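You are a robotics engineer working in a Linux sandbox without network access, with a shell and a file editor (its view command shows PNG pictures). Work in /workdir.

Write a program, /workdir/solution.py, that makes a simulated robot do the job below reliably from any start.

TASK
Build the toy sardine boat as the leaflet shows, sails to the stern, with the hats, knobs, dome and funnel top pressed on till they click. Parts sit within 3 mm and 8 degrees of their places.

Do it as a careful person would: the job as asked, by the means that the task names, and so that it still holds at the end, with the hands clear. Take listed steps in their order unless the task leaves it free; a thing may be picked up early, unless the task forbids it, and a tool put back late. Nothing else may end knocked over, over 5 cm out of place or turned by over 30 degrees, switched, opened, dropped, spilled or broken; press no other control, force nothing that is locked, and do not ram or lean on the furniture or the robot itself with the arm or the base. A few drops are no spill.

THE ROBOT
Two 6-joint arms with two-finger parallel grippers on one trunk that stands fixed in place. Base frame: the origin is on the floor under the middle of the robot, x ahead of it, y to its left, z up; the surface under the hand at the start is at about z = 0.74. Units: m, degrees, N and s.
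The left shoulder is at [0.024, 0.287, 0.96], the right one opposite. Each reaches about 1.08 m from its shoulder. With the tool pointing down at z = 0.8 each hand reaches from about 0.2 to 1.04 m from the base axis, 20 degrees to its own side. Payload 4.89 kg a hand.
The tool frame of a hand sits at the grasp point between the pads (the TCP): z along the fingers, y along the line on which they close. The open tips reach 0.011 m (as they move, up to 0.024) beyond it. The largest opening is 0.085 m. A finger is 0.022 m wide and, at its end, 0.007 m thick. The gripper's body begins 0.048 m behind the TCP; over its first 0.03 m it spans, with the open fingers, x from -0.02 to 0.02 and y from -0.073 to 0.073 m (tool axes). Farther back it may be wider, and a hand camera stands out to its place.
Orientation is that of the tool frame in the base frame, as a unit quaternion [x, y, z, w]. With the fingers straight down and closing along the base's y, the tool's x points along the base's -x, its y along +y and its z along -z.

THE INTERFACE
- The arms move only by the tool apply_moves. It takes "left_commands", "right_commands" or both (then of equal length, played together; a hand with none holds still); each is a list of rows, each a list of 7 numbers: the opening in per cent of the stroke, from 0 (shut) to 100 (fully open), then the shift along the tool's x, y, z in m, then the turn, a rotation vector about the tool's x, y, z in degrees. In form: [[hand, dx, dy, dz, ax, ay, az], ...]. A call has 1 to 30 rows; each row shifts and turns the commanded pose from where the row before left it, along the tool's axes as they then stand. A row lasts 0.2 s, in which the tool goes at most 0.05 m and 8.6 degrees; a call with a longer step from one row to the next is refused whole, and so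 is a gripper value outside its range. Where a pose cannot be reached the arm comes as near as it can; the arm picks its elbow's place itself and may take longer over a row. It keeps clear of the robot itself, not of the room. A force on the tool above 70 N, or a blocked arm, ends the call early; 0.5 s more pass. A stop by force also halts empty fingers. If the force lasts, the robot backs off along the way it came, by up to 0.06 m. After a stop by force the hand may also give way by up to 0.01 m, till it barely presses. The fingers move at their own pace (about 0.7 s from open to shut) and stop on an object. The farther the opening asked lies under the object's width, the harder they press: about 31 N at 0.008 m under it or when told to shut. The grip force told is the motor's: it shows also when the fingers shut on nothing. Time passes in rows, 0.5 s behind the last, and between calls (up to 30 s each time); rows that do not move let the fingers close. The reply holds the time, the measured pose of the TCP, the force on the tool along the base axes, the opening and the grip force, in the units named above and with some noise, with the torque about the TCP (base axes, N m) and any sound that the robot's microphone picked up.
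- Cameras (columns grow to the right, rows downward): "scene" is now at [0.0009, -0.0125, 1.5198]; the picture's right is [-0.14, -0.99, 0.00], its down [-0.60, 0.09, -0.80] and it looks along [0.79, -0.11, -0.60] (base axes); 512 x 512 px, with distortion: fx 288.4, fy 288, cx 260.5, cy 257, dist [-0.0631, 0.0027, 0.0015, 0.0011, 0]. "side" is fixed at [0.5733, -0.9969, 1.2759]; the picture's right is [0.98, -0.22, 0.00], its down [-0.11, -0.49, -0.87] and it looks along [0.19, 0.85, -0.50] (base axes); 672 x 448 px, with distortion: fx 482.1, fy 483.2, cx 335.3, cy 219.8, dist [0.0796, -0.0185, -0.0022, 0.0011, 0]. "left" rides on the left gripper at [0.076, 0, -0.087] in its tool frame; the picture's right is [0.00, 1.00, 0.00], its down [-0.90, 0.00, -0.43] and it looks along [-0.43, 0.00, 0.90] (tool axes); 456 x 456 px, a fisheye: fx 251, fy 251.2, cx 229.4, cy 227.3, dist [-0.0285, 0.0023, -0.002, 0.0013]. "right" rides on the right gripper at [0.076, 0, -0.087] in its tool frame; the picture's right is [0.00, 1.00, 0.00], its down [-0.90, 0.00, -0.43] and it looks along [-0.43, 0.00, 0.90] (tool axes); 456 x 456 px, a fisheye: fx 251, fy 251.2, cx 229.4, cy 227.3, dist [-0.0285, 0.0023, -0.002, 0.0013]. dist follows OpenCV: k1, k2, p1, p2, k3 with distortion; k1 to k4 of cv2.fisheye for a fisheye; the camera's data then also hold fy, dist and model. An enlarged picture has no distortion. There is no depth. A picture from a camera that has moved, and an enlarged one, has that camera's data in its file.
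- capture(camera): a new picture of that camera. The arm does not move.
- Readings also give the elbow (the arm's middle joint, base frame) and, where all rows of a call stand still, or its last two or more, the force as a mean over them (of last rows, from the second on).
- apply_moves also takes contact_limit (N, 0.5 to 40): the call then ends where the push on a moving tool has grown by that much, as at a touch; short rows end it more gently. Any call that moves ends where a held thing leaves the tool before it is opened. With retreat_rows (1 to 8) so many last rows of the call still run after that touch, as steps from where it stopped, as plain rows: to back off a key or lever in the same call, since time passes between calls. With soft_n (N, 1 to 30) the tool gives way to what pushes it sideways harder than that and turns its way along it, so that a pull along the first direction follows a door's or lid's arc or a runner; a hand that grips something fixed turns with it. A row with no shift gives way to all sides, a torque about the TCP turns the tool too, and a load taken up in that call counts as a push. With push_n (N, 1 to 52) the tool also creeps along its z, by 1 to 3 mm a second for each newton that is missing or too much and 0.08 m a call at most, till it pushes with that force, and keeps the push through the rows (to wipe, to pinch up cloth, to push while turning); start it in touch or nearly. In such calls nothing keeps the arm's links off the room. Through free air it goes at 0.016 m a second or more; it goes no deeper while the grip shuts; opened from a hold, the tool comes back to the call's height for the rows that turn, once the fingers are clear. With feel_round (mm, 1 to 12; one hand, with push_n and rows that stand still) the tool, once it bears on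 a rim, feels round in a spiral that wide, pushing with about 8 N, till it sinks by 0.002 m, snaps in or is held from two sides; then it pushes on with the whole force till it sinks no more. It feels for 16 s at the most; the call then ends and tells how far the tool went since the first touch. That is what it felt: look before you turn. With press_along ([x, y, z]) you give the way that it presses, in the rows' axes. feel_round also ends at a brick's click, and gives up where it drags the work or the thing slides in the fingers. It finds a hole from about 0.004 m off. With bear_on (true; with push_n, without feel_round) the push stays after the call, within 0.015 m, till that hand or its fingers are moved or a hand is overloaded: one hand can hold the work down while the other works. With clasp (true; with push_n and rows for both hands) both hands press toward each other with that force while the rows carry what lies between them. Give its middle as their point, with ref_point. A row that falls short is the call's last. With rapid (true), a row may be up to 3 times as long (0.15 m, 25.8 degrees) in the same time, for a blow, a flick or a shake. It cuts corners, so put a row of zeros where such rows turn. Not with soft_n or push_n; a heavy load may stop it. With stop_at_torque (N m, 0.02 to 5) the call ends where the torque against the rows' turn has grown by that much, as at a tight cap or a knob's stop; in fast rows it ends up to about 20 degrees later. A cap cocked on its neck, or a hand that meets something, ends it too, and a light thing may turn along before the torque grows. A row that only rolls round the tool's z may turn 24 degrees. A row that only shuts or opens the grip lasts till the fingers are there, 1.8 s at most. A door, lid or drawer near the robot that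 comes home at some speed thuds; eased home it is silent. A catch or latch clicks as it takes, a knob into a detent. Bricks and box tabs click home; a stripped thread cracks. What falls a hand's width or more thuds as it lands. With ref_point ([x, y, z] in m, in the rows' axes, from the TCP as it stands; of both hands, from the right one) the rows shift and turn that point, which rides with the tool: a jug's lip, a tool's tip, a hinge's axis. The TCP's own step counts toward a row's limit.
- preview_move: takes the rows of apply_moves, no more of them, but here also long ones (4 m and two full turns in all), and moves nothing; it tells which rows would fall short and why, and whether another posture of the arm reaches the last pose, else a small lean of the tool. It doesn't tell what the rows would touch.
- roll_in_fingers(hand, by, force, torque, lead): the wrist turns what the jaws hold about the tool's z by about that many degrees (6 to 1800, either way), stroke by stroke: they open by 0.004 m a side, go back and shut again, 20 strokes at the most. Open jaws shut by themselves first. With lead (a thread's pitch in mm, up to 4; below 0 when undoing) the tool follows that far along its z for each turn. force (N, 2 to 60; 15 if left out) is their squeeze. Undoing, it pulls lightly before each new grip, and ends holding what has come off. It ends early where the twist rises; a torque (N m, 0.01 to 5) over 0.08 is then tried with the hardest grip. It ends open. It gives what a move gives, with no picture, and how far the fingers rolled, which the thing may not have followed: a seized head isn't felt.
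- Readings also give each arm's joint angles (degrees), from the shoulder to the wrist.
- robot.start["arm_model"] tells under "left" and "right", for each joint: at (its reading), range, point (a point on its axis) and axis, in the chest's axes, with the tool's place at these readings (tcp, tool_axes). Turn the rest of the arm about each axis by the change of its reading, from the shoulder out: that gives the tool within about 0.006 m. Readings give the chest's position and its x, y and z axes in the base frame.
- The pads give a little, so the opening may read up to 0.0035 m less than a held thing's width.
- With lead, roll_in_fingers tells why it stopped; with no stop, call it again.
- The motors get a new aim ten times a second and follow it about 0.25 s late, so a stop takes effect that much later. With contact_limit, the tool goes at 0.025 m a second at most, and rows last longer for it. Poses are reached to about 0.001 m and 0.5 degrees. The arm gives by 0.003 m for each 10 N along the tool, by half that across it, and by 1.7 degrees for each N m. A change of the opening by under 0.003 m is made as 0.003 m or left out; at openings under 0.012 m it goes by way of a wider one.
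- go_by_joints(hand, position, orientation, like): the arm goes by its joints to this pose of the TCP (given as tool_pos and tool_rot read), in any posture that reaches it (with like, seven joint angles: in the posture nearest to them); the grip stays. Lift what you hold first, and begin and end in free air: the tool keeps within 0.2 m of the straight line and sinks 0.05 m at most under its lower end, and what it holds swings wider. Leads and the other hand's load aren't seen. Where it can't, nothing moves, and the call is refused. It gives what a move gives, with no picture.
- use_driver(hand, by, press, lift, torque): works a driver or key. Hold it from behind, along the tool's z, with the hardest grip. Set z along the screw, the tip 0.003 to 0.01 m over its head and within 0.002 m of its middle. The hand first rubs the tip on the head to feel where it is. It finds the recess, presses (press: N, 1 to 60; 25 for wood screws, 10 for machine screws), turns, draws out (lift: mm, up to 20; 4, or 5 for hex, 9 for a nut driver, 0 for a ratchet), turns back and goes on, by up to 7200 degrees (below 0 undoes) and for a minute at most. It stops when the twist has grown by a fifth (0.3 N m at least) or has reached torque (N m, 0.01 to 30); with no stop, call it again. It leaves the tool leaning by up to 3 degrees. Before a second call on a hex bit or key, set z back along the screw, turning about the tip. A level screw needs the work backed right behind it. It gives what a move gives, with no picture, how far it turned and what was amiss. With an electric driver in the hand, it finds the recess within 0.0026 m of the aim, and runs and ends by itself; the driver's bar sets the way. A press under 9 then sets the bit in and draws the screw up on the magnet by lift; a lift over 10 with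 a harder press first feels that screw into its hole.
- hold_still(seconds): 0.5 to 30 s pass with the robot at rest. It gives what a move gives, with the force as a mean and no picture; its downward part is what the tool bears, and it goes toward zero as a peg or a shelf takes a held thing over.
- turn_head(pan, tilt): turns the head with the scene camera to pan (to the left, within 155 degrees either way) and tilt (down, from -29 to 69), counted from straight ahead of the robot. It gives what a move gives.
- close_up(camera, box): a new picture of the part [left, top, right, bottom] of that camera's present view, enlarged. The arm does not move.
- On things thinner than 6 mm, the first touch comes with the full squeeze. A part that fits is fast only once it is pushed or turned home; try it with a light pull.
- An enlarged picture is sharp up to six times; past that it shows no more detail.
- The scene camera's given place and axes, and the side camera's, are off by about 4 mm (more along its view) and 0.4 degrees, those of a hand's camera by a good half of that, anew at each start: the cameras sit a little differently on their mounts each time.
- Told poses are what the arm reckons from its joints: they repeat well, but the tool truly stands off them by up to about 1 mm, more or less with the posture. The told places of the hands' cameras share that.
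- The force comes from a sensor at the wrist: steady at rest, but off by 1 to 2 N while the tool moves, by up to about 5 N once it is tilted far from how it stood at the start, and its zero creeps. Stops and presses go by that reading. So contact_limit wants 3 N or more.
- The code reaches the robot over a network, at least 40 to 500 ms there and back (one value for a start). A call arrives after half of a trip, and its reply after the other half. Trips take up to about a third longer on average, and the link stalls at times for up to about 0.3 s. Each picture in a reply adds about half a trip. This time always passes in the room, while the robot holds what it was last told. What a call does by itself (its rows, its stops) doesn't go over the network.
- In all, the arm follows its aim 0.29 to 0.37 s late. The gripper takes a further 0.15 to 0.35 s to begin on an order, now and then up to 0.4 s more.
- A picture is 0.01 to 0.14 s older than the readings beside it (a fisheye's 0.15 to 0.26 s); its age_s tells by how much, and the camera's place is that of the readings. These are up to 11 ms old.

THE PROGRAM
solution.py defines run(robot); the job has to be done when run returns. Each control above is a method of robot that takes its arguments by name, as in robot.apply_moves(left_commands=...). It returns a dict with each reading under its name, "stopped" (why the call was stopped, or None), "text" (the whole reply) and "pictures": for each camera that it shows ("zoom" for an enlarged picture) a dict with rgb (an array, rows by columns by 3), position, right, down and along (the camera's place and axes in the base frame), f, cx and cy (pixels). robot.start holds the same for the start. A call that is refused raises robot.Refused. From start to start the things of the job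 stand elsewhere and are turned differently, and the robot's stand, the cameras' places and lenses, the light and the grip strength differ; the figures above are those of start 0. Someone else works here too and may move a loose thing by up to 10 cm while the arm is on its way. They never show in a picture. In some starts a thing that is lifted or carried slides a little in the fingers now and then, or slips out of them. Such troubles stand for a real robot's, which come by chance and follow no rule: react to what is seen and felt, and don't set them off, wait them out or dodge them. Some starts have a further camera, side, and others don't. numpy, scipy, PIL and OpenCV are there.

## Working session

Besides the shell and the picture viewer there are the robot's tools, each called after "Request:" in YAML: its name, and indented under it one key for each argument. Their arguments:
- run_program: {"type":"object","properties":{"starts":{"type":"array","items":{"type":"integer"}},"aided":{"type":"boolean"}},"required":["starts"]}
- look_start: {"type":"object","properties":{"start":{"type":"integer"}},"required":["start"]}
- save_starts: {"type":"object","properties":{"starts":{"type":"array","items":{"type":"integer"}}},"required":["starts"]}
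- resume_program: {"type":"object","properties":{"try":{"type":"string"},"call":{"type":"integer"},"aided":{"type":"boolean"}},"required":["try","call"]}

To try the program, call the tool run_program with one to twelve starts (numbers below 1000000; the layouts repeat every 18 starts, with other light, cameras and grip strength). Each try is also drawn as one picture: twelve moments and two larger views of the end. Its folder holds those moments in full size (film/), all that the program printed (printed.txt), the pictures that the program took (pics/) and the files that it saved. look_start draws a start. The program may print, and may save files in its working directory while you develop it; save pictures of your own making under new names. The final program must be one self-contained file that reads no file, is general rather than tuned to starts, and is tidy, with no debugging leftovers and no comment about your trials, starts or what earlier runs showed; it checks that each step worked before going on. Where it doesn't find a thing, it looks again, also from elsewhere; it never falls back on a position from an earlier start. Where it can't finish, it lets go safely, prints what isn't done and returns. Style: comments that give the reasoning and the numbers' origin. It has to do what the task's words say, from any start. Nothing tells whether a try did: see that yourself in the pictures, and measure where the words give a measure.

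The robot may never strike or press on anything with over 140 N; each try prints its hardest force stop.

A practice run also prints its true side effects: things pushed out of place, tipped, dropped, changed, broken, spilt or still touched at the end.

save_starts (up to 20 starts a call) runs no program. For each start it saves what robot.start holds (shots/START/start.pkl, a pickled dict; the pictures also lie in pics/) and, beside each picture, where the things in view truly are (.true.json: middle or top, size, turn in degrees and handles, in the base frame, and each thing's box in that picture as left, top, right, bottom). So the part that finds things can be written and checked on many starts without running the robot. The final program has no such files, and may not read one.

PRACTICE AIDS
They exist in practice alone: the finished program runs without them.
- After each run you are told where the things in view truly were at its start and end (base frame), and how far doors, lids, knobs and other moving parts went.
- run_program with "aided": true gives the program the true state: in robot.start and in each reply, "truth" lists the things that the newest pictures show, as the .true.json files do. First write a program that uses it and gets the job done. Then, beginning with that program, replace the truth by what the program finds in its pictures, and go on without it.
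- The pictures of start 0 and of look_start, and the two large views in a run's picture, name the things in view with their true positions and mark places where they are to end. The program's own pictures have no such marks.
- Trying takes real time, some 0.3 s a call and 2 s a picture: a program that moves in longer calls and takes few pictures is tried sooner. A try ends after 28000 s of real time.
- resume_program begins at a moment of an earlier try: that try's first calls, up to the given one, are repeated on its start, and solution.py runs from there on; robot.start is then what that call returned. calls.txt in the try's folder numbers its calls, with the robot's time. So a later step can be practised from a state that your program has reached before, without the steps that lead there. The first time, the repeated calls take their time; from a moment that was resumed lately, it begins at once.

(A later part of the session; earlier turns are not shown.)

View /workdir/v/a.png

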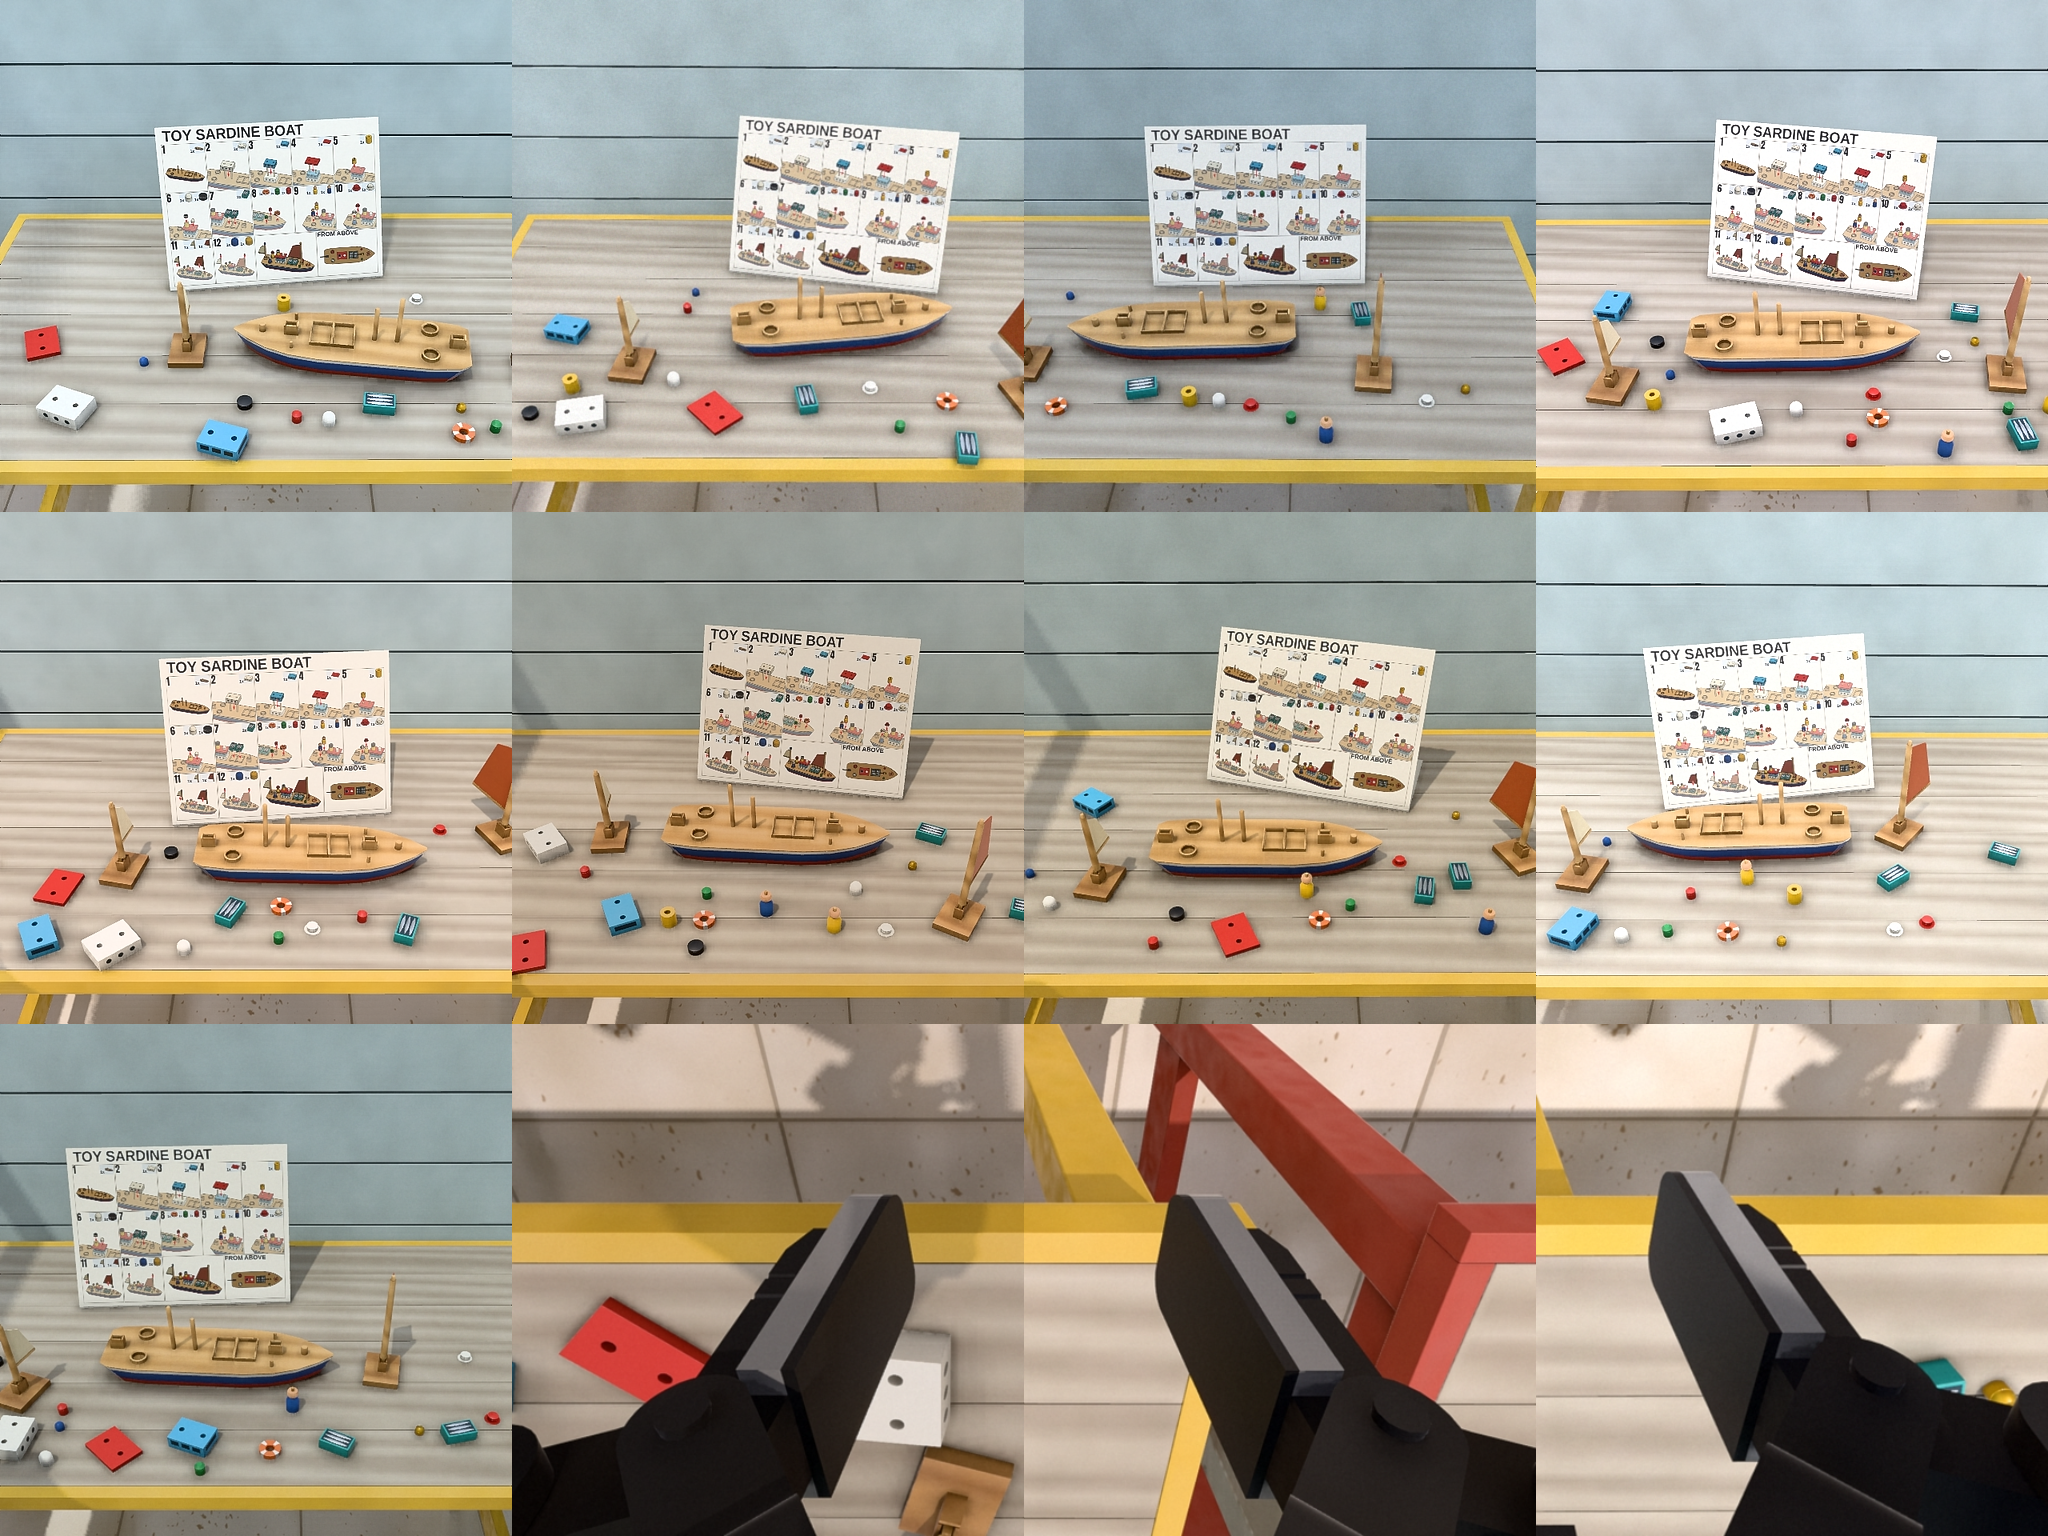

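```bash
cd /workdir; ls; ls src runs; wc -l src/*.py; cat src/a_geom.py
```

```text
ba.py
dev.py
feas.py
fitdev.py
gba.py
hb.py
hb2.py
hullG.json
hullfit.py
hullviews.pkl
kin0.py
lib0.py
lib1.py
lib2.py
mont.py
padfit.py
pics
prof.py
prof_load.py
runs
shots
solution.py
src
start0
summ.py
summ.txt
survey_lib.py
t1.py
v
runs:
002_start0
003_start0
004_start0
005_start0
006_start0
007_start0
009_start17
010_start1
011_start0
011_start1
011_start17
012_start17
013_start108
014_start180
014_start181
014_start182
014_start183
014_start184
014_start185
014_start186
014_start187
014_start188

src:
a_geom.py
b_kit.py
c_reach.py
d_fit.py
  262 src/a_geom.py
  132 src/b_kit.py
  151 src/c_reach.py
  123 src/d_fit.py
  668 total
import functools
import itertools

import cv2
import numpy as np
from scipy import ndimage
from scipy.optimize import linear_sum_assignment
from scipy.spatial import ConvexHull, cKDTree
from scipy.spatial.transform import Rotation

MM = 0.001
UP = np.array([0.0, 0.0, 1.0])


# ---------------------------------------------------------------------------
# Poses (4 x 4 matrices) and cameras
# ---------------------------------------------------------------------------

def pose(p=(0, 0, 0), R=None):
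    T = np.eye(4)
    T[:3, 3] = p
    if R is not None:
        T[:3, :3] = R
    return T


def turn(axis, degrees):
    return Rotation.from_euler(axis, degrees, degrees=True).as_matrix()


def level(x, y, z, yaw=0.0):
    return pose((x, y, z), turn('z', yaw))


def inverse(T):
    return pose(-T[:3, :3].T @ T[:3, 3], T[:3, :3].T)


def apply(T, P):
    return np.asarray(P) @ T[:3, :3].T + T[:3, 3]


def shifted(T, d):
    return pose(T[:3, 3] + d, T[:3, :3])


def nudged(T, d, about=None):
    """T shifted by d[:3] and turned by the rotation vector d[3:] (outer axes, about its origin or `about`)."""
    R = cv2.Rodrigues(np.array(d[3:], float))[0]
    about = T[:3, 3] if about is None else about
    return pose(about + R @ (T[:3, 3] - about) + d[:3], R @ T[:3, :3])


def gap(A, B):
    """The nudge that takes A to B."""
    return np.r_[B[:3, 3] - A[:3, 3], Rotation.from_matrix(B[:3, :3] @ A[:3, :3].T).as_rotvec()]


def norm(v):
    return np.linalg.norm(v, axis=-1)


def unit(v):
    return v / (norm(v)[..., None] + 1e-12)


def wrap(degrees, period=360.0):
    return (degrees + period / 2) % period - period / 2


def yaw_of(T):
    return np.degrees(np.arctan2(T[1, 0], T[0, 0]))


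def tilt_of(T):
    return np.degrees(np.arccos(np.clip(T[2, 2], -1, 1)))


class Picture:
    """A picture with its lens and the pose T of its camera (x right, y down, z along the view)."""

    def __init__(self, data, correction=None):
        self.rgb = data['rgb']
        self.size = np.array(self.rgb.shape[1::-1])
        self.f = np.array([data['f'], data.get('fy', data['f'])])
        self.centre = np.array([data['cx'], data['cy']])
        self.lens, self.k = data.get('model'), data.get('dist')
        axes = np.column_stack([data['right'], data['down'], data['along']])
        self.told = pose(data['position'], Rotation.from_matrix(axes).as_matrix())
        self.T = self.told if correction is None else self.told @ correction
        self.screens = []  # (thing, pose) of whatever may stand in the way
        self.lab, self.directions = None, {}

    def bend(self, angle):
        k, a2 = self.k, angle * angle
        return 1 + a2 * (k[0] + a2 * (k[1] + a2 * (k[2] + a2 * k[3])))

    def distort(self, q):
        k, u, v = self.k, q[..., 0], q[..., 1]
        r2 = u * u + v * v
        g = 1 + r2 * (k[0] + r2 * (k[1] + r2 * k[4]))
        return np.stack([u * g + 2 * k[2] * u * v + k[3] * (r2 + 2 * u * u),
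                         v * g + k[2] * (r2 + 2 * v * v) + 2 * k[3] * u * v], -1)

    def pixels(self, C):
        """Pixels of points given in the camera's frame."""
        if self.lens == 'fisheye':
            r = norm(C[..., :2]) + 1e-12
            angle = np.arctan2(r, C[..., 2])
            q = C[..., :2] * (angle * self.bend(angle) / r)[..., None]
        else:
            q = C[..., :2] / np.maximum(C[..., 2:], 1e-4)
            if self.lens == 'radial':
                q = self.distort(np.clip(q, -1.6, 1.6))
        return self.centre + self.f * q

    def project(self, P):
        return self.pixels(apply(inverse(self.T), P))

    def rays(self, uv):
        seen = (np.asarray(uv, float) - self.centre) / self.f
        q = seen
        if self.lens == 'fisheye':
            r = norm(seen) + 1e-12
            angle = r
            for _ in range(8):
                angle = r / self.bend(angle)
            q = seen * (np.tan(np.minimum(angle, 1.5)) / r)[..., None]
        elif self.lens == 'radial':
            for _ in range(12):
                q = q + seen - self.distort(q)
        return unit(np.concatenate([q, np.ones_like(q[..., :1])], -1)) @ self.T[:3, :3].T

    def on_level(self, uv, z):
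        d = self.rays(uv)
        return self.T[:3, 3] + d * ((z - self.T[2, 3]) / np.minimum(d[..., 2:], -1e-3))

    def inside(self, uv, margin=0):
        return np.all((uv >= margin) & (uv <= self.size - 1 - margin), axis=-1)

    def scale(self, P):
        """Pixels per metre at the point P."""
        return self.f[0] / norm(P - self.T[:3, 3])


def sample(image, uv):
    """Bilinear samples of an image at an (n, m, 2) array of pixels."""
    return cv2.remap(image, uv.astype(np.float32), None, cv2.INTER_LINEAR, borderMode=cv2.BORDER_REPLICATE)


# ---------------------------------------------------------------------------
# Shapes: convex solids with the edges that show in a picture
# ---------------------------------------------------------------------------

class Shape:
    """A thing's shape, built from measures in mm and kept in m.

    An edge sample is a point, its tangent, the normals of the two faces that
    meet there, whether they meet in a visible crease, and its paint.
    """

    def __init__(self, spacing=1.0):
        self.spacing = spacing
        self.edges = np.zeros((0, 14))
        self.solids = []

    def add(self, P, tangent, n1, n2, crease, painted):
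        columns = [np.broadcast_to(v, P.shape) for v in (P * MM, tangent, n1, n2)]
        flags = np.broadcast_to([crease, painted], (len(P), 2))
        self.edges = np.vstack([self.edges, np.hstack(columns + [flags])])

    def line(self, a, b, n1=UP, n2=UP, crease=True, painted=True):
        a, b = np.array(a, float), np.array(b, float)
        n = max(1, round(norm(b - a) / self.spacing + 0.13))
        self.add(a + np.outer((np.arange(n) + 0.5) / n, b - a), unit(b - a), n1, n2, crease, painted)
        return self

    def solid(self, corners, painted=True):
        hull = ConvexHull(np.array(corners, float) * MM)
        planes = np.unique(np.round(hull.equations, 6), axis=0)
        self.solids.append((hull.points[hull.vertices], planes, painted))
        return hull

    def convex(self, corners, painted=True):
        hull = self.solid(corners, painted)
        normals, ridges = hull.equations[:, :3], {}
        for i, around in enumerate(hull.neighbors):
            for j in around[around > i]:
                if normals[i] @ normals[j] < 0.9999:
                    ridges[tuple(np.intersect1d(hull.simplices[i], hull.simplices[j]))] = i, j
        for (a, b), (i, j) in sorted(ridges.items()):
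            self.line(hull.points[a] / MM, hull.points[b] / MM, normals[i], normals[j],
                      normals[i] @ normals[j] < 0.8, painted)
        return self

    def box(self, length, width, bottom, top, at=(0, 0), painted=True):
        return self.convex([(at[0] + i * length / 2, at[1] + j * width / 2, z)
                            for i in (-1, 1) for j in (-1, 1) for z in (bottom, top)], painted)

    def circle(self, radius, z, at=(0, 0), n1=(0, 1), n2=(0, 1), crease=True, painted=True):
        """A level circle; the normals of its faces are given as (outward, upward)."""
        n = max(16, 4 * round(1.6 * radius / self.spacing + 0.13))
        a = np.arange(n) * 2 * np.pi / n
        out = np.column_stack([np.cos(a), np.sin(a), 0 * a])
        self.add(radius * out + (at[0], at[1], z), np.cross(UP, out),
                 n1[0] * out + n1[1] * UP, n2[0] * out + n2[1] * UP, crease, painted)
        return self

    def rectangle(self, length, width, z, at=(0, 0)):
        ring = [(at[0] + i * length / 2, at[1] + j * width / 2, z) for i, j in ((-1, -1), (1, -1), (1, 1), (-1, 1))]
        for a, b in zip(ring, ring[1:] + ring[:1]):
            self.line(a, b)
        return self

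    def lathe(self, profile, at=(0, 0), painted=True):
        """A convex turned piece from its (radius, height) profile, bottom to top."""
        profile = np.array(profile, float)
        steps = np.diff(profile, axis=0)
        faces = [np.array([0, -1.0]), *unit(steps[:, ::-1] * (1, -1)), np.array([0, 1.0])]
        for (r, z), n1, n2 in zip(profile, faces, faces[1:]):
            self.circle(r, z, at, n1, n2, n1 @ n2 < 0.85, painted)

        def around(count, phase=0.0):
            a = (np.arange(count) + phase) * 2 * np.pi / count
            return np.column_stack([np.cos(a), np.sin(a), 0 * a])

        out, before, after = around(32), around(32, -0.5), around(32, 0.5)
        for start, step, face in zip(profile, steps, faces[1:]):
            n = max(1, round(norm(step) / self.spacing + 0.13))
            for r, z in start + np.outer((np.arange(n) + 0.5) / n, step):
                self.add(r * out + (at[0], at[1], z), unit(step[0] * out + step[1] * UP),
                         face[0] * before + face[1] * UP, face[0] * after + face[1] * UP, False, painted)
        self.solid(np.vstack([r * around(16) + (at[0], at[1], z) for r, z in profile]), painted)
        return self

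    def corners(self):
        return np.vstack([corners for corners, _, _ in self.solids])

    def hides(self, P, eye, grown):
        """Which of the points this shape, grown by that much, hides from the eye (all in its own frame)."""
        hidden = np.zeros(len(P), bool)
        sight = unit(P - eye)
        for corners, planes, _ in self.solids:
            middle = corners.mean(axis=0)
            if norm(np.cross(sight, middle - eye)).min(initial=1) > norm(corners - middle).max() + 2 * abs(grown):
                continue
            height = P @ planes[:, :3].T + planes[:, 3] - grown
            rise = (eye - P) @ planes[:, :3].T
            t = -height / np.where(np.abs(rise) < 1e-12, 1e-12, rise)
            enter = np.where(rise < 0, t, 0).max(axis=1)
            leave = np.where(rise >= 0, t, 1).min(axis=1)
            hidden |= np.maximum(enter, 0) < np.minimum(leave, 1)
        return hidden

    def shown(self, eye):
        """The indices of the edge samples seen from the eye, and which of them lie on an outline."""
        E = self.edges
        view = eye - E[:, :3]
        front1, front2 = np.sum(E[:, 6:9] * view, 1) > 0, np.sum(E[:, 9:12] * view, 1) > 0
        index = np.flatnonzero((front1 != front2) | (front1 & front2 & (E[:, 12] > 0)))
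        index = index[~self.hides(E[index, :3], eye, -0.15 * MM)]
        return index, (front1 != front2)[index]
```

```bash
cd /workdir; cat src/b_kit.py
```

```text
# ---------------------------------------------------------------------------
# The kit. Measures are in mm, taken from close-ups of the parts. A part's
# frame lies in the middle of its underside; the hull's lies on the deck, with
# x to the bow and y to port.
# ---------------------------------------------------------------------------

TABLE = 0.74
DECK = TABLE + 42 * MM
PLATE = 12 * MM  # thickness of the holders in which the sails stand


def hull_shape():
    shape = Shape(2.0)
    port = [(-200, 46), (-185, 56), (-140, 62), (50, 62), (100, 56), (140, 43), (175, 23), (200, 3)]
    outline = np.array([(x, -y, 0) for x, y in port] + [(x, y, 0) for x, y in port[::-1]], float)
    # The deck's near edge is wood on wood beside painted stripes, so it counts only as an outline.
    for a, b in zip(outline, np.roll(outline, -1, axis=0)):
        shape.line(a, b, UP, unit(np.cross(unit(b - a), UP) - 0.3 * UP), crease=False)
    shape.solid(np.vstack([outline, outline * (0.9, 0.75, 1) - 42 * UP]))
    for x in (-178, 100):
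        shape.box(24.4, 14.4, 0, 20, (x, 0))
    for side in (-1, 1):
        shape.lathe([(14.7, 0), (14.7, 7)], (-134, 33 * side))
        shape.lathe([(2.85, 0), (2.85, 11), (2.2, 12)], (96, 38 * side))
    for x, top in ((-79, 88), (-41, 65)):
        shape.lathe([(3.9, 0), (3.9, top - 1.2), (3, top)], (x, 0))
    return shape.box(73.3, 57.4, 0, 7, (30.5, 0)).lathe([(5.85, 0), (5.85, 12.8), (4.9, 14)], (150, 0))


def slab_shape(length, width, height):
    shape = Shape(1.5).box(length, width, 0, height)
    return shape.circle(4.35, height, (-19, 0)).circle(4.35, height, (19, 0))


def figure_shape():
    shape = Shape().lathe([(11, 0), (11, 21.7), (6, 29)])
    shape.lathe([(6, 29), (8.8, 33), (9.2, 38), (8, 42)], painted=False)
    return shape.lathe([(3, 42), (3, 48), (2.3, 49)], painted=False)


def sail_shape(mast, boom, peak):
    shape = Shape(2.0).box(16, 6, 0, 24, painted=False).lathe([(6, 24), (5, mast)], painted=False)
    shape.lathe([(3, mast), (3, mast + 6), (2.2, mast + 7)], painted=False)
    shape.box(boom - 5, 3, 47, 52, (-(boom + 5) / 2, 0), painted=False)
    cloth = ((-4.5, 52), (-boom, 52), (-peak, mast - 25), (-4.5, mast - 8))
    return shape.convex([(x, y, z) for x, z in cloth for y in (-1, 1)])


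HULL = hull_shape()
HOLDER = Shape(2.0).box(80, 60, 0, 12).box(24.4, 14.4, 12, 32)
CABIN, WHEELHOUSE, ROOF = slab_shape(72, 54, 24), slab_shape(64, 48, 22), slab_shape(76, 56, 8)
FUNNEL = Shape().lathe([(11.5, 0), (11.5, 26)]).circle(4.4, 25)
FUNNEL_TOP = Shape().lathe([(12.5, 0), (12.5, 10.2), (7, 11.3)])
DOME = Shape().lathe([(10, 0), (10, 11), (9.5, 15), (7.1, 19), (0.8, 22)])
BLOCK = Shape(1.5).box(30, 50, 0, 18).rectangle(25, 45, 18)
BUOY = Shape().lathe([(17, 0), (17, 8)]).circle(8.1, 8)
LAMP = Shape().lathe([(8, 0), (8, 14.7), (4, 18.8)])
FIGURE = figure_shape()
HAT = Shape().lathe([(13, 0), (13, 1.3)]).lathe([(8.8, 1.3), (8.8, 9), (5.5, 11.3)])
KNOB = Shape().lathe([(7.5, 0), (7.5, 7.7), (7.1, 9.9), (3.4, 13.8)])
MIZZEN, MAIN = sail_shape(130, 55, 33), sail_shape(180, 105, 63)


class Thing:
    """A thing on the table, with its pose T once it has been found."""

    def __init__(self, name, shape, paint, period=0):
        self.name, self.shape, self.paint = name, shape, paint
        self.period = period  # the turn after which it looks the same; 0 if it is round
        self.T = None
        self.slack = 0.7 * MM  # how far its outline may lie from where it is thought to be


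class Part(Thing):
    """A part and how it goes on.

    It sits at `seat` in the frame of its host and slides down `depth` mm to get there.
    `grips` lists (heading in its frame or None for any, width, height of the pads' lowest corner).
    """

    def __init__(self, name, shape, paint, host, seat, depth, grips, period=0, clicks=False):
        super().__init__(name, shape, paint, period)
        self.host, self.seat, self.depth = host, pose(np.array(seat) * MM), depth * MM
        self.grips, self.clicks = grips, clicks
        self.holder = Thing(name + "'s holder", HOLDER, 'wood', 180) if shape in (MIZZEN, MAIN) else None
        self.placed = False


def leaflet(hull):
    """The parts in the order of the leaflet's steps 2 to 12."""
    def across(length, width, *heights):
        return [(h, width if h % 180 == 0 else length, z) for z in heights for h in (0, 90, 180, 270)]

    def around(width, *heights):
        return [(None, width, z) for z in heights]

    def by_masthead(mast):
        # The sail starts 8 mm under the masthead; the pads can go lower only if they lie along it.
        return [(180, 10, mast - 25)] + [(h, 10, mast - 6.5) for h in range(0, 360, 15)]

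    def block(name, x):
        return Part(name, BLOCK, 'teal', hull, (x, 0, 0), 7, across(30, 50, 9), 180)

    def figure(name, paint, y):
        return Part(name, FIGURE, paint, hull, (-134, y, 0), 7, around(22, 10, 14))

    skipper, deckhand = figure('skipper', 'blue', -33), figure('deckhand', 'yellow', 33)
    mizzen = Part('mizzen sail', MIZZEN, 'beige', hull, (-178, 0, 0), 20, by_masthead(130), 360)
    main = Part('main sail', MAIN, 'rust', hull, (100, 0, 0), 20, by_masthead(180), 360)
    return [
        Part('cabin', CABIN, 'white', hull, (-60, 0, 0), 88, across(72, 54, 8), 180),
        Part('wheelhouse', WHEELHOUSE, 'sky', hull, (-60, 0, 24), 64, across(64, 48, 6), 180),
        Part('roof', ROOF, 'red', hull, (-60, 0, 46), 42, across(76, 56, 1.5), 180),
        Part('funnel', FUNNEL, 'yellow', hull, (-79, 0, 54), 34, around(23, 10)),
        Part('radar dome', DOME, 'white', hull, (-41, 0, 54), 11, around(20, 3), clicks=True),
        Part('funnel top', FUNNEL_TOP, 'black', hull, (-79, 0, 80), 8, around(25, 2), clicks=True),
        block('aft sardine block', 12.5),
        block('fore sardine block', 48.5),
        Part('lifebuoy', BUOY, 'orange', hull, (150, 0, 0), 14, around(34, 1.5)),
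        Part('green lamp', LAMP, 'green', hull, (96, -38, 0), 12, around(16, 4)),
        Part('red lamp', LAMP, 'red', hull, (96, 38, 0), 12, around(16, 4)),
        skipper,
        deckhand,
        Part('white hat', HAT, 'white', skipper, (0, 0, 42), 7, around(17.6, 2.5), clicks=True),
        Part('red hat', HAT, 'red', deckhand, (0, 0, 42), 7, around(17.6, 2.5), clicks=True),
        mizzen,
        main,
        Part('blue knob', KNOB, 'blue', mizzen, (0, 0, 130), 7, around(15, 1.5), clicks=True),
        Part('gold knob', KNOB, 'gold', main, (0, 0, 180), 7, around(15, 1.5), clicks=True),
    ]
```

```bash
cd /workdir; cat src/c_reach.py src/d_fit.py; cat dev.py
```

```text
# ---------------------------------------------------------------------------
# Reach and room
# ---------------------------------------------------------------------------

# Link lengths and the left arm's base, from robot.start["arm_model"]; the right arm is its mirror image.
UPPER_ARM, FOREARM, SIDE_STEP, WRIST, HAND = 0.425, 0.392, 0.134, 0.100, 0.242
ARM_BASE = np.array([0.06, 0.42, 0.96])
MIRROR = {'left': np.array([1.0, 1.0, 1.0]), 'right': np.array([1.0, -1.0, 1.0])}
# The joints' ranges, narrowed: a stretched elbow or a flat wrist is singular, and the arm stalls there.
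JOINT_LOW, JOINT_HIGH = np.array([-120, -60, 18, -55, 20, -168]), np.array([120, 100, 155, 260, 160, 168])
STROKE = 85.0  # mm


def aim(p, heading, pitch=0.0):
    """The tool at p, leaning by `pitch` from straight down toward `heading`, its jaws closing level."""
    return pose(p, turn('z', heading) @ turn('y', -pitch) @ np.diag([-1.0, 1.0, -1.0]))


def joints(side, T):
    """The six joint angles for a tool pose (elbow up, wrist down), or None if it is out of reach."""
    x, z = T[:3, 0] * MIRROR[side], T[:3, 2] * MIRROR[side]
    wrist = T[:3, 3] * MIRROR[side] - HAND * z - ARM_BASE
    swing = np.arctan2(wrist[1], wrist[0]) + np.arcsin(SIDE_STEP / max(np.hypot(*wrist[:2]), SIDE_STEP))
    out, across = np.array([np.cos(swing), np.sin(swing), 0]), np.array([-np.sin(swing), np.cos(swing), 0])
    link = unit(np.cross(z, across))
    far, high = (wrist - WRIST * link) @ out, wrist[2] - WRIST * link[2]
    cosine = (far ** 2 + high ** 2 - UPPER_ARM ** 2 - FOREARM ** 2) / (2 * UPPER_ARM * FOREARM)
    if abs(cosine) > 1:
        return None
    elbow = np.arccos(cosine)
    shoulder = np.arctan2(far, high) - np.arctan2(FOREARM * np.sin(elbow), UPPER_ARM + FOREARM * cosine)
    q = np.degrees([-swing, shoulder, elbow, shoulder + elbow + np.arctan2(link[2], link @ out),
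                    np.pi / 2 + np.arcsin(z @ across), np.arctan2(np.cross(link, x) @ z, -link @ x)])
    return q if np.all((q > JOINT_LOW) & (q < JOINT_HIGH)) else None


def posture(side, q):
    """The tool pose for these joint angles, and points along the forearm and the wrist."""
    swing, shoulder, elbow, tip, lean, roll = np.radians(q) * (-1, 1, 1, 1, 1, 1)
    out, across = np.array([np.cos(swing), np.sin(swing), 0]), np.array([-np.sin(swing), np.cos(swing), 0])
    joint = ARM_BASE + UPPER_ARM * (np.sin(shoulder) * out + np.cos(shoulder) * UP)
    end = joint + FOREARM * (np.sin(shoulder + elbow) * out + np.cos(shoulder + elbow) * UP)
    link = np.cos(tip - shoulder - elbow) * out + np.sin(tip - shoulder - elbow) * UP
    inner = end - SIDE_STEP * across
    wrist = inner + WRIST * link
    z = np.sin(lean) * np.cross(across, link) - np.cos(lean) * across
    x = np.sin(roll) * np.cross(z, link) - np.cos(roll) * link
    x, z = x * MIRROR[side], z * MIRROR[side]
    points = np.vstack([np.linspace(joint, end, 10), np.linspace(end, inner, 5), np.linspace(inner, wrist, 4)])
    return pose(wrist * MIRROR[side] + HAND * z, np.column_stack([x, np.cross(z, x), z])), points * MIRROR[side]


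def tip_reach(opening):
    """How far the fingertips reach beyond the TCP (mm): they swing on 57.5 mm links, and reach 11 mm when open."""
    return np.sqrt(57.5 ** 2 - (opening / 2 - 5.6) ** 2) - 33


def skin(corners, spacing):
    """Points over the faces of a six-sided solid, given its corners as a 2 x 2 x 2 array in mm."""
    P = np.array(corners, float).reshape(2, 2, 2, 3)
    for axis in range(3):
        a, b = np.take(P, 0, axis), np.take(P, 1, axis)
        P = np.linspace(a, b, int(norm(b - a).max() / spacing) + 2, axis=axis)
    inner = np.zeros(P.shape[:3], bool)
    inner[1:-1, 1:-1, 1:-1] = True
    return P[~inner] * MM


def finger_solids(opening):
    """The corners of the pads, their backs and the links of both fingers (mm, tool frame)."""
    tip, y = tip_reach(opening), opening / 2
    # Each: half its width along x, and its (y, z) outline, as the other hand's camera shows them.
    pieces = [(11, [(y, tip), (y + 6.6, tip), (y, tip - 37.5), (y + 6.6, tip - 37.5)]),
              (8, [(y + 6.6, tip - 5.5), (y + 13.5, tip - 5.5), (y + 6.6, tip - 42), (y + 13.5, tip - 42)]),
              (14, [(y + 1, tip - 38), (y + 17, tip - 38), (y + 1, tip - 50), (y + 32, tip - 44)]),
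              (19.5, [(y + 1, tip - 50), (y + 14, tip - 44), (6, -84), (20, -84)]),
              (14, [(y + 18, tip - 50), (y + 33, tip - 44), (40, -96), (68, -68 - 0.27 * opening)])]
    return [[(i * half, side * y, z) for i in (-1, 1) for y, z in outline]
            for half, outline in pieces for side in (-1, 1)]


PALM = [(x, y * (1 if z > -60 else 2), z) for x in (-15, 15) for y in (-22, 22) for z in (-48, -82)]


@functools.cache
def hand_points(opening):
    """The hand's surface as two point sets: the fingertips and the rest."""
    solids = finger_solids(opening)
    blocks = [((-19, 19), (-44, 44), (-100, -82)), ((-54, -30), (-16, 16), (-120, -82)),
              ((66, 100), (-14, 14), (-115, -82)), ((38, 66), (-6, 6), (-125, -103))]
    angle = np.linspace(0, 2 * np.pi, 36, endpoint=False)
    barrel = [(39 * np.cos(a), 39 * np.sin(a), z) for a in angle for z in range(-100, -250, -7)]
    rest = [skin(corners, 6) for corners in solids[4:] + [PALM] + [list(itertools.product(*b)) for b in blocks]]
    return np.vstack([skin(corners, 3) for corners in solids[:4]]), np.vstack(rest + [np.array(barrel) * MM])


class Relief:
    """The height of everything on the table over a 1 mm grid, widened by several margins.

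    What clears it at one pose also clears it all the way straight up from there.
    """

    CORNER, CELLS = np.array([0.3, -1.0]), (1100, 2000)
    MARGINS = (1, 2, 4, 8, 16)  # mm

    def __init__(self, things):
        solids = [apply(thing.T, corners) for thing in things for corners, _, _ in thing.shape.solids]
        self.outlines = [(cv2.convexHull(np.round((P[:, 1::-1] - self.CORNER[::-1]) / MM * 16).astype(np.int32)),
                          P[:, 2].max()) for P in sorted(solids, key=lambda P: P[:, 2].max())]
        self.maps = {}

    def clears(self, P, margin, headroom=None):
        if margin not in self.maps:
            self.maps[margin] = heights = np.full(self.CELLS, TABLE, np.float32)
            for outline, top in self.outlines:
                cv2.fillConvexPoly(heights, outline, top, shift=4)
                cv2.polylines(heights, [outline], True, top, 2 * margin - 1, shift=4)
        cell = np.clip(np.round((P[:, :2] - self.CORNER) / MM).astype(int), 0, np.array(self.CELLS) - 1)
        headroom = margin if headroom is None else headroom
        return bool(np.all(P[:, 2] >= self.maps[margin][cell[:, 0], cell[:, 1]] + headroom * MM))

    def room(self, side, T, opening):
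        """The widest margin (mm) that the arm keeps at this pose; 0 if it touches or cannot reach.

        The fingertips, whose place is known best, need half of it sideways and 1 mm below.
        """
        q = joints(side, T)
        # The arm's housings reach 55 mm from its middle line.
        if q is None or not self.clears(posture(side, q)[1], 65):
            return 0
        tips, rest = (apply(T, P) for P in hand_points(round(opening)))
        kept = 0
        for narrow, margin in zip(self.MARGINS, self.MARGINS[1:]):
            if not (self.clears(tips, narrow, 1) and self.clears(rest, margin)):
                break
            kept = margin
        return kept


def grip_pose(heading, pitch, width, low, offset=0.0):
    """The tool's pose in a part's frame, with the pads' lowest corner `low` mm above the part's underside.

    The more the tool leans, the nearer the part's axis passes to that corner, so that it enters the
    pads within about 2 mm above it. `offset` moves the pads along the heading.
    """
    side = 1 if pitch >= 0 else -1
    T = aim((0, 0, 0), heading, pitch)
    corner = turn('z', heading) @ (offset - side * 11 * (1 - abs(pitch) / 45), 0, low)
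    return shifted(T, (corner - T[:3, :3] @ (side * 11, 0, tip_reach(width))) * MM)


# ---------------------------------------------------------------------------
# Fitting a shape to a picture's edges
# ---------------------------------------------------------------------------

def colours(picture):
    """The picture in Lab, with the colour channels weighted up: shadows change them less than lightness."""
    if picture.lab is None:
        picture.lab = cv2.cvtColor(picture.rgb.astype(np.float32) / 255, cv2.COLOR_RGB2Lab) * np.float32([1, 1.3, 1.3])
    return picture.lab


def unhidden(picture, thing, P):
    """Which of the points lie in the picture, and behind nothing that is known to stand in the way."""
    local = apply(inverse(picture.T), P)
    seen = (local[:, 2] > 0.02) & picture.inside(picture.pixels(local), 3)
    for other, T in picture.screens:
        if other is not thing and seen.any():
            back = inverse(T)
            seen[seen] = ~other.shape.hides(apply(back, P[seen]), apply(back, picture.T[:3, 3]), other.slack)
    return seen


def edges_seen(picture, thing, T):
    """The thing's edge samples in view: their points in its own frame, their pixels and their normals."""
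    index, _ = thing.shape.shown(apply(inverse(T), picture.T[:3, 3]))
    E = thing.shape.edges[index]
    E = E[unhidden(picture, thing, apply(T, E[:, :3]))]
    uv = picture.project(apply(T, E[:, :3]))
    along = unit(picture.project(apply(T, E[:, :3] + 0.1 * MM * E[:, 3:6])) - uv)
    return E[:, :3], uv, along[:, ::-1] * (-1, 1)


def nearest_edges(smooth, uv, normals, reach):
    """How far along each normal the likeliest edge lies (px), and how clear it is (0 to 1)."""
    s = np.arange(-int(2 * reach) - 3, int(2 * reach) + 4) / 2
    line = uv[:, None] + s[:, None] * normals[:, None]
    sideways = (normals[:, ::-1] * (1, -1))[:, None]
    profile = sum(sample(smooth, line + k * sideways) for k in (-1.5, 0, 1.5)) / 3
    step, s = norm(profile[:, 2:] - profile[:, :-2]), s[2:-2]
    before, here, after = step[:, :-2], step[:, 1:-1], step[:, 2:]
    merit = np.where((here >= before) & (here > after), np.sqrt(here) * np.exp(-0.5 * (s / (0.6 * reach)) ** 2), 0)
    best = np.arange(len(uv)), merit.argmax(axis=1)
    a, b, c = before[best], here[best], after[best]
    offset = s[best[1]] + np.clip(0.25 * (a - c) / np.minimum(a - 2 * b + c, -1e-6), -0.25, 0.25)
    return offset, np.clip((b - 0.7) / 2.5, 0, 1) * (merit[best] > 0)  # grain makes steps of about 0.7


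def refine(pictures, thing, start, spread, axes=np.eye(3), about=None, reach=1.5 * MM, begin=None):
    """The pose near `start` that lays the thing's edges on the pictures', and the share of them found there.

    `spread` is the doubt about `start`: mm along and degrees round `axes`, turning about `about`.
    The edges are first sought within `reach` of where the pose `begin` (else `start`) puts them.
    """
    about = start[:3, 3] if about is None else about
    basis = np.kron(np.eye(2), axes) * np.r_[np.array(spread[:3]) * MM, np.radians(spread[3:])]

    def moved(d):
        return nudged(start, basis @ d, about)

    d = np.zeros(6)
    if begin is not None:
        change = gap(start, begin)
        change[:3] = apply(begin @ inverse(start), about) - about
        d = np.linalg.solve(basis, change)
    smooth = [cv2.GaussianBlur(colours(picture), (0, 0), 0.9) for picture in pictures]
    support = 0.0
    for share in (1, 0.7, 0.45, 0.3, 0.2, 0):
        T, terms = moved(d), []
        for picture, image in zip(pictures, smooth):
            P, uv, normals = edges_seen(picture, thing, T)
            if len(P) < 12:
                continue
            scale = picture.scale(apply(T, P.mean(axis=0)))
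            width = max(2.0, share * reach * scale)
            offset, clarity = nearest_edges(image, uv, normals, width)
            slope = np.column_stack([np.sum((picture.project(apply(moved(d + e), P)) - uv) * normals, axis=1)
                                     for e in 1e-3 * np.eye(6)]) / 1e-3
            # Neighbouring samples err alike, so a picture counts as 40 samples, each good to 0.1 mm or 0.4 px.
            weight = min(1, 40 / len(P)) / max(0.1 * MM * scale, 0.4, width / 5) ** 2
            terms.append((slope, offset, clarity, np.full(len(P), weight), np.full(len(P), width / 3.5),
                          np.full(len(P), max(1.0, 0.25 * MM * scale))))
        if not terms:
            return start, 0.0
        slope, offset, clarity, weight, soft, near = (np.concatenate(column) for column in zip(*terms))
        step = np.zeros(6)
        for _ in range(6):
            w = weight * clarity / (1 + ((offset - slope @ step) / soft) ** 2)
            step = np.linalg.solve(slope.T @ (slope * w[:, None]) + np.eye(6), slope.T @ (w * offset) - d)
        d = d + step
        support = np.mean(np.sqrt(clarity) * (np.abs(offset - slope @ step) < near))
    return moved(d), support


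def edge_directions(picture, blur):
    """Per pixel, the direction of the edge as (cos, sin) of twice its angle; near 0 where there is none."""
    if blur not in picture.directions:
        image = cv2.GaussianBlur(colours(picture), (0, 0), blur)
        gx, gy = (cv2.Sobel(image, -1, *order, scale=blur / 8) for order in ((1, 0), (0, 1)))
        xx, yy, xy = (np.sum(a * b, axis=2) for a, b in ((gx, gx), (gy, gy), (gx, gy)))
        level_ = xx + yy + 0.5 * cv2.GaussianBlur(xx + yy, (0, 0), 2 * blur) + 0.5
        picture.directions[blur] = np.dstack([xx - yy, 2 * xy]) / level_[..., None]
    return picture.directions[blur]


def search(picture, thing, poses, reach, step, axes=np.eye(3)[:2], count=3):
    """Slide each pose over a grid along two axes; give the few placings whose edges agree best with the picture."""
    n = int(reach / step)
    grid = np.stack(np.meshgrid(*[np.arange(-n, n + 1) * step] * 2), axis=-1).reshape(-1, 2) @ axes
    blur = float(np.clip(np.round(0.8 * step * picture.scale(poses[0][:3, 3])), 1, 8))
    field, found = edge_directions(picture, blur), []
    for T in poses:
        P, _, normals = edges_seen(picture, thing, T)
        if len(P) < 12:
            continue
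        chosen = np.linspace(0, len(P) - 1, min(len(P), 120)).astype(int)
        (nx, ny), uv = normals[chosen].T, picture.project(apply(T, P[chosen]) + grid[:, None])
        agreement = np.sum(sample(field, uv) * np.column_stack([nx * nx - ny * ny, 2 * nx * ny]), axis=2)
        score = np.mean(agreement * picture.inside(uv), axis=1).reshape(2 * n + 1, -1)
        for i in np.flatnonzero(score == ndimage.maximum_filter(score, 5)):
            found.append((score.flat[i], shifted(T, grid[i])))
    return [T for _, T in sorted(found, key=lambda item: -item[0])[:count]]
import glob as _g
for _f in sorted(_g.glob('/workdir/src/[a-y]_*.py')): exec(compile(open(_f).read(),_f,'exec'))
from PIL import Image
import pickle, json, time, sys
np.set_printoptions(precision=2,suppress=True,linewidth=170)
def sheet(ims,cols,out='/workdir/v/a.png'):
    h=max(i.shape[0] for i in ims); w=max(i.shape[1] for i in ims)
    W=np.zeros((h*((len(ims)+cols-1)//cols),w*cols,3),np.uint8)
    for k,i in enumerate(ims): W[k//cols*h:k//cols*h+i.shape[0],k%cols*w:k%cols*w+i.shape[1]]=i
    Image.fromarray(W).save(out)
NAMES={'boat cabin':'cabin','boat wheelhouse':'wheelhouse','wheelhouse roof':'roof','boat funnel':'funnel','red boat lamp':'red lamp','green boat lamp':'green lamp','boat lifebuoy':'lifebuoy','toy skipper':'skipper','toy deckhand':'deckhand'}
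def truth(s):
    th={}
    for f in _g.glob(f'/workdir/shots/{s%18}/pics/*.true.json'):
        for t in json.load(open(f))['things']: th[(t['name'],tuple(t['centre']))]=t
    hull=Thing('hull',HULL,'wood',360); parts=leaflet(hull); by={p.name:p for p in parts}; blocks=['aft sardine block','fore sardine block']
    for t in th.values():
        n=NAMES.get(t['name'],t['name']); T=level(*t['centre'][:2],TABLE,t['yaw'])
        if n=='boat hull': hull.T=shifted(T,(0,0,.042)); continue
        if n=='sardine block': n=blocks.pop(0)
        p=by[n]
        if p.holder: p.holder.T=T@pose((0.0243 if 'miz' in n else .0502,0,0)); T=shifted(p.holder.T,(0,0,PLATE))
        p.T=T
    return hull,parts
def overlay(pic,items,k=1):
    im=cv2.resize(pic.rgb,None,fx=k,fy=k,interpolation=cv2.INTER_CUBIC)
    for j,(thing,T) in enumerate(items):
        P,uv,n=edges_seen(pic,thing,T)
        for p in uv: cv2.circle(im,tuple(np.round(((p+0.5)*k-0.5)*16).astype(int)),12,((255,0,255),(0,255,255),(0,255,0))[j%3],-1,cv2.LINE_AA,4)
    return im
D6=np.array([1e3,1e3,1e3,57.296,57.296,57.296])
```

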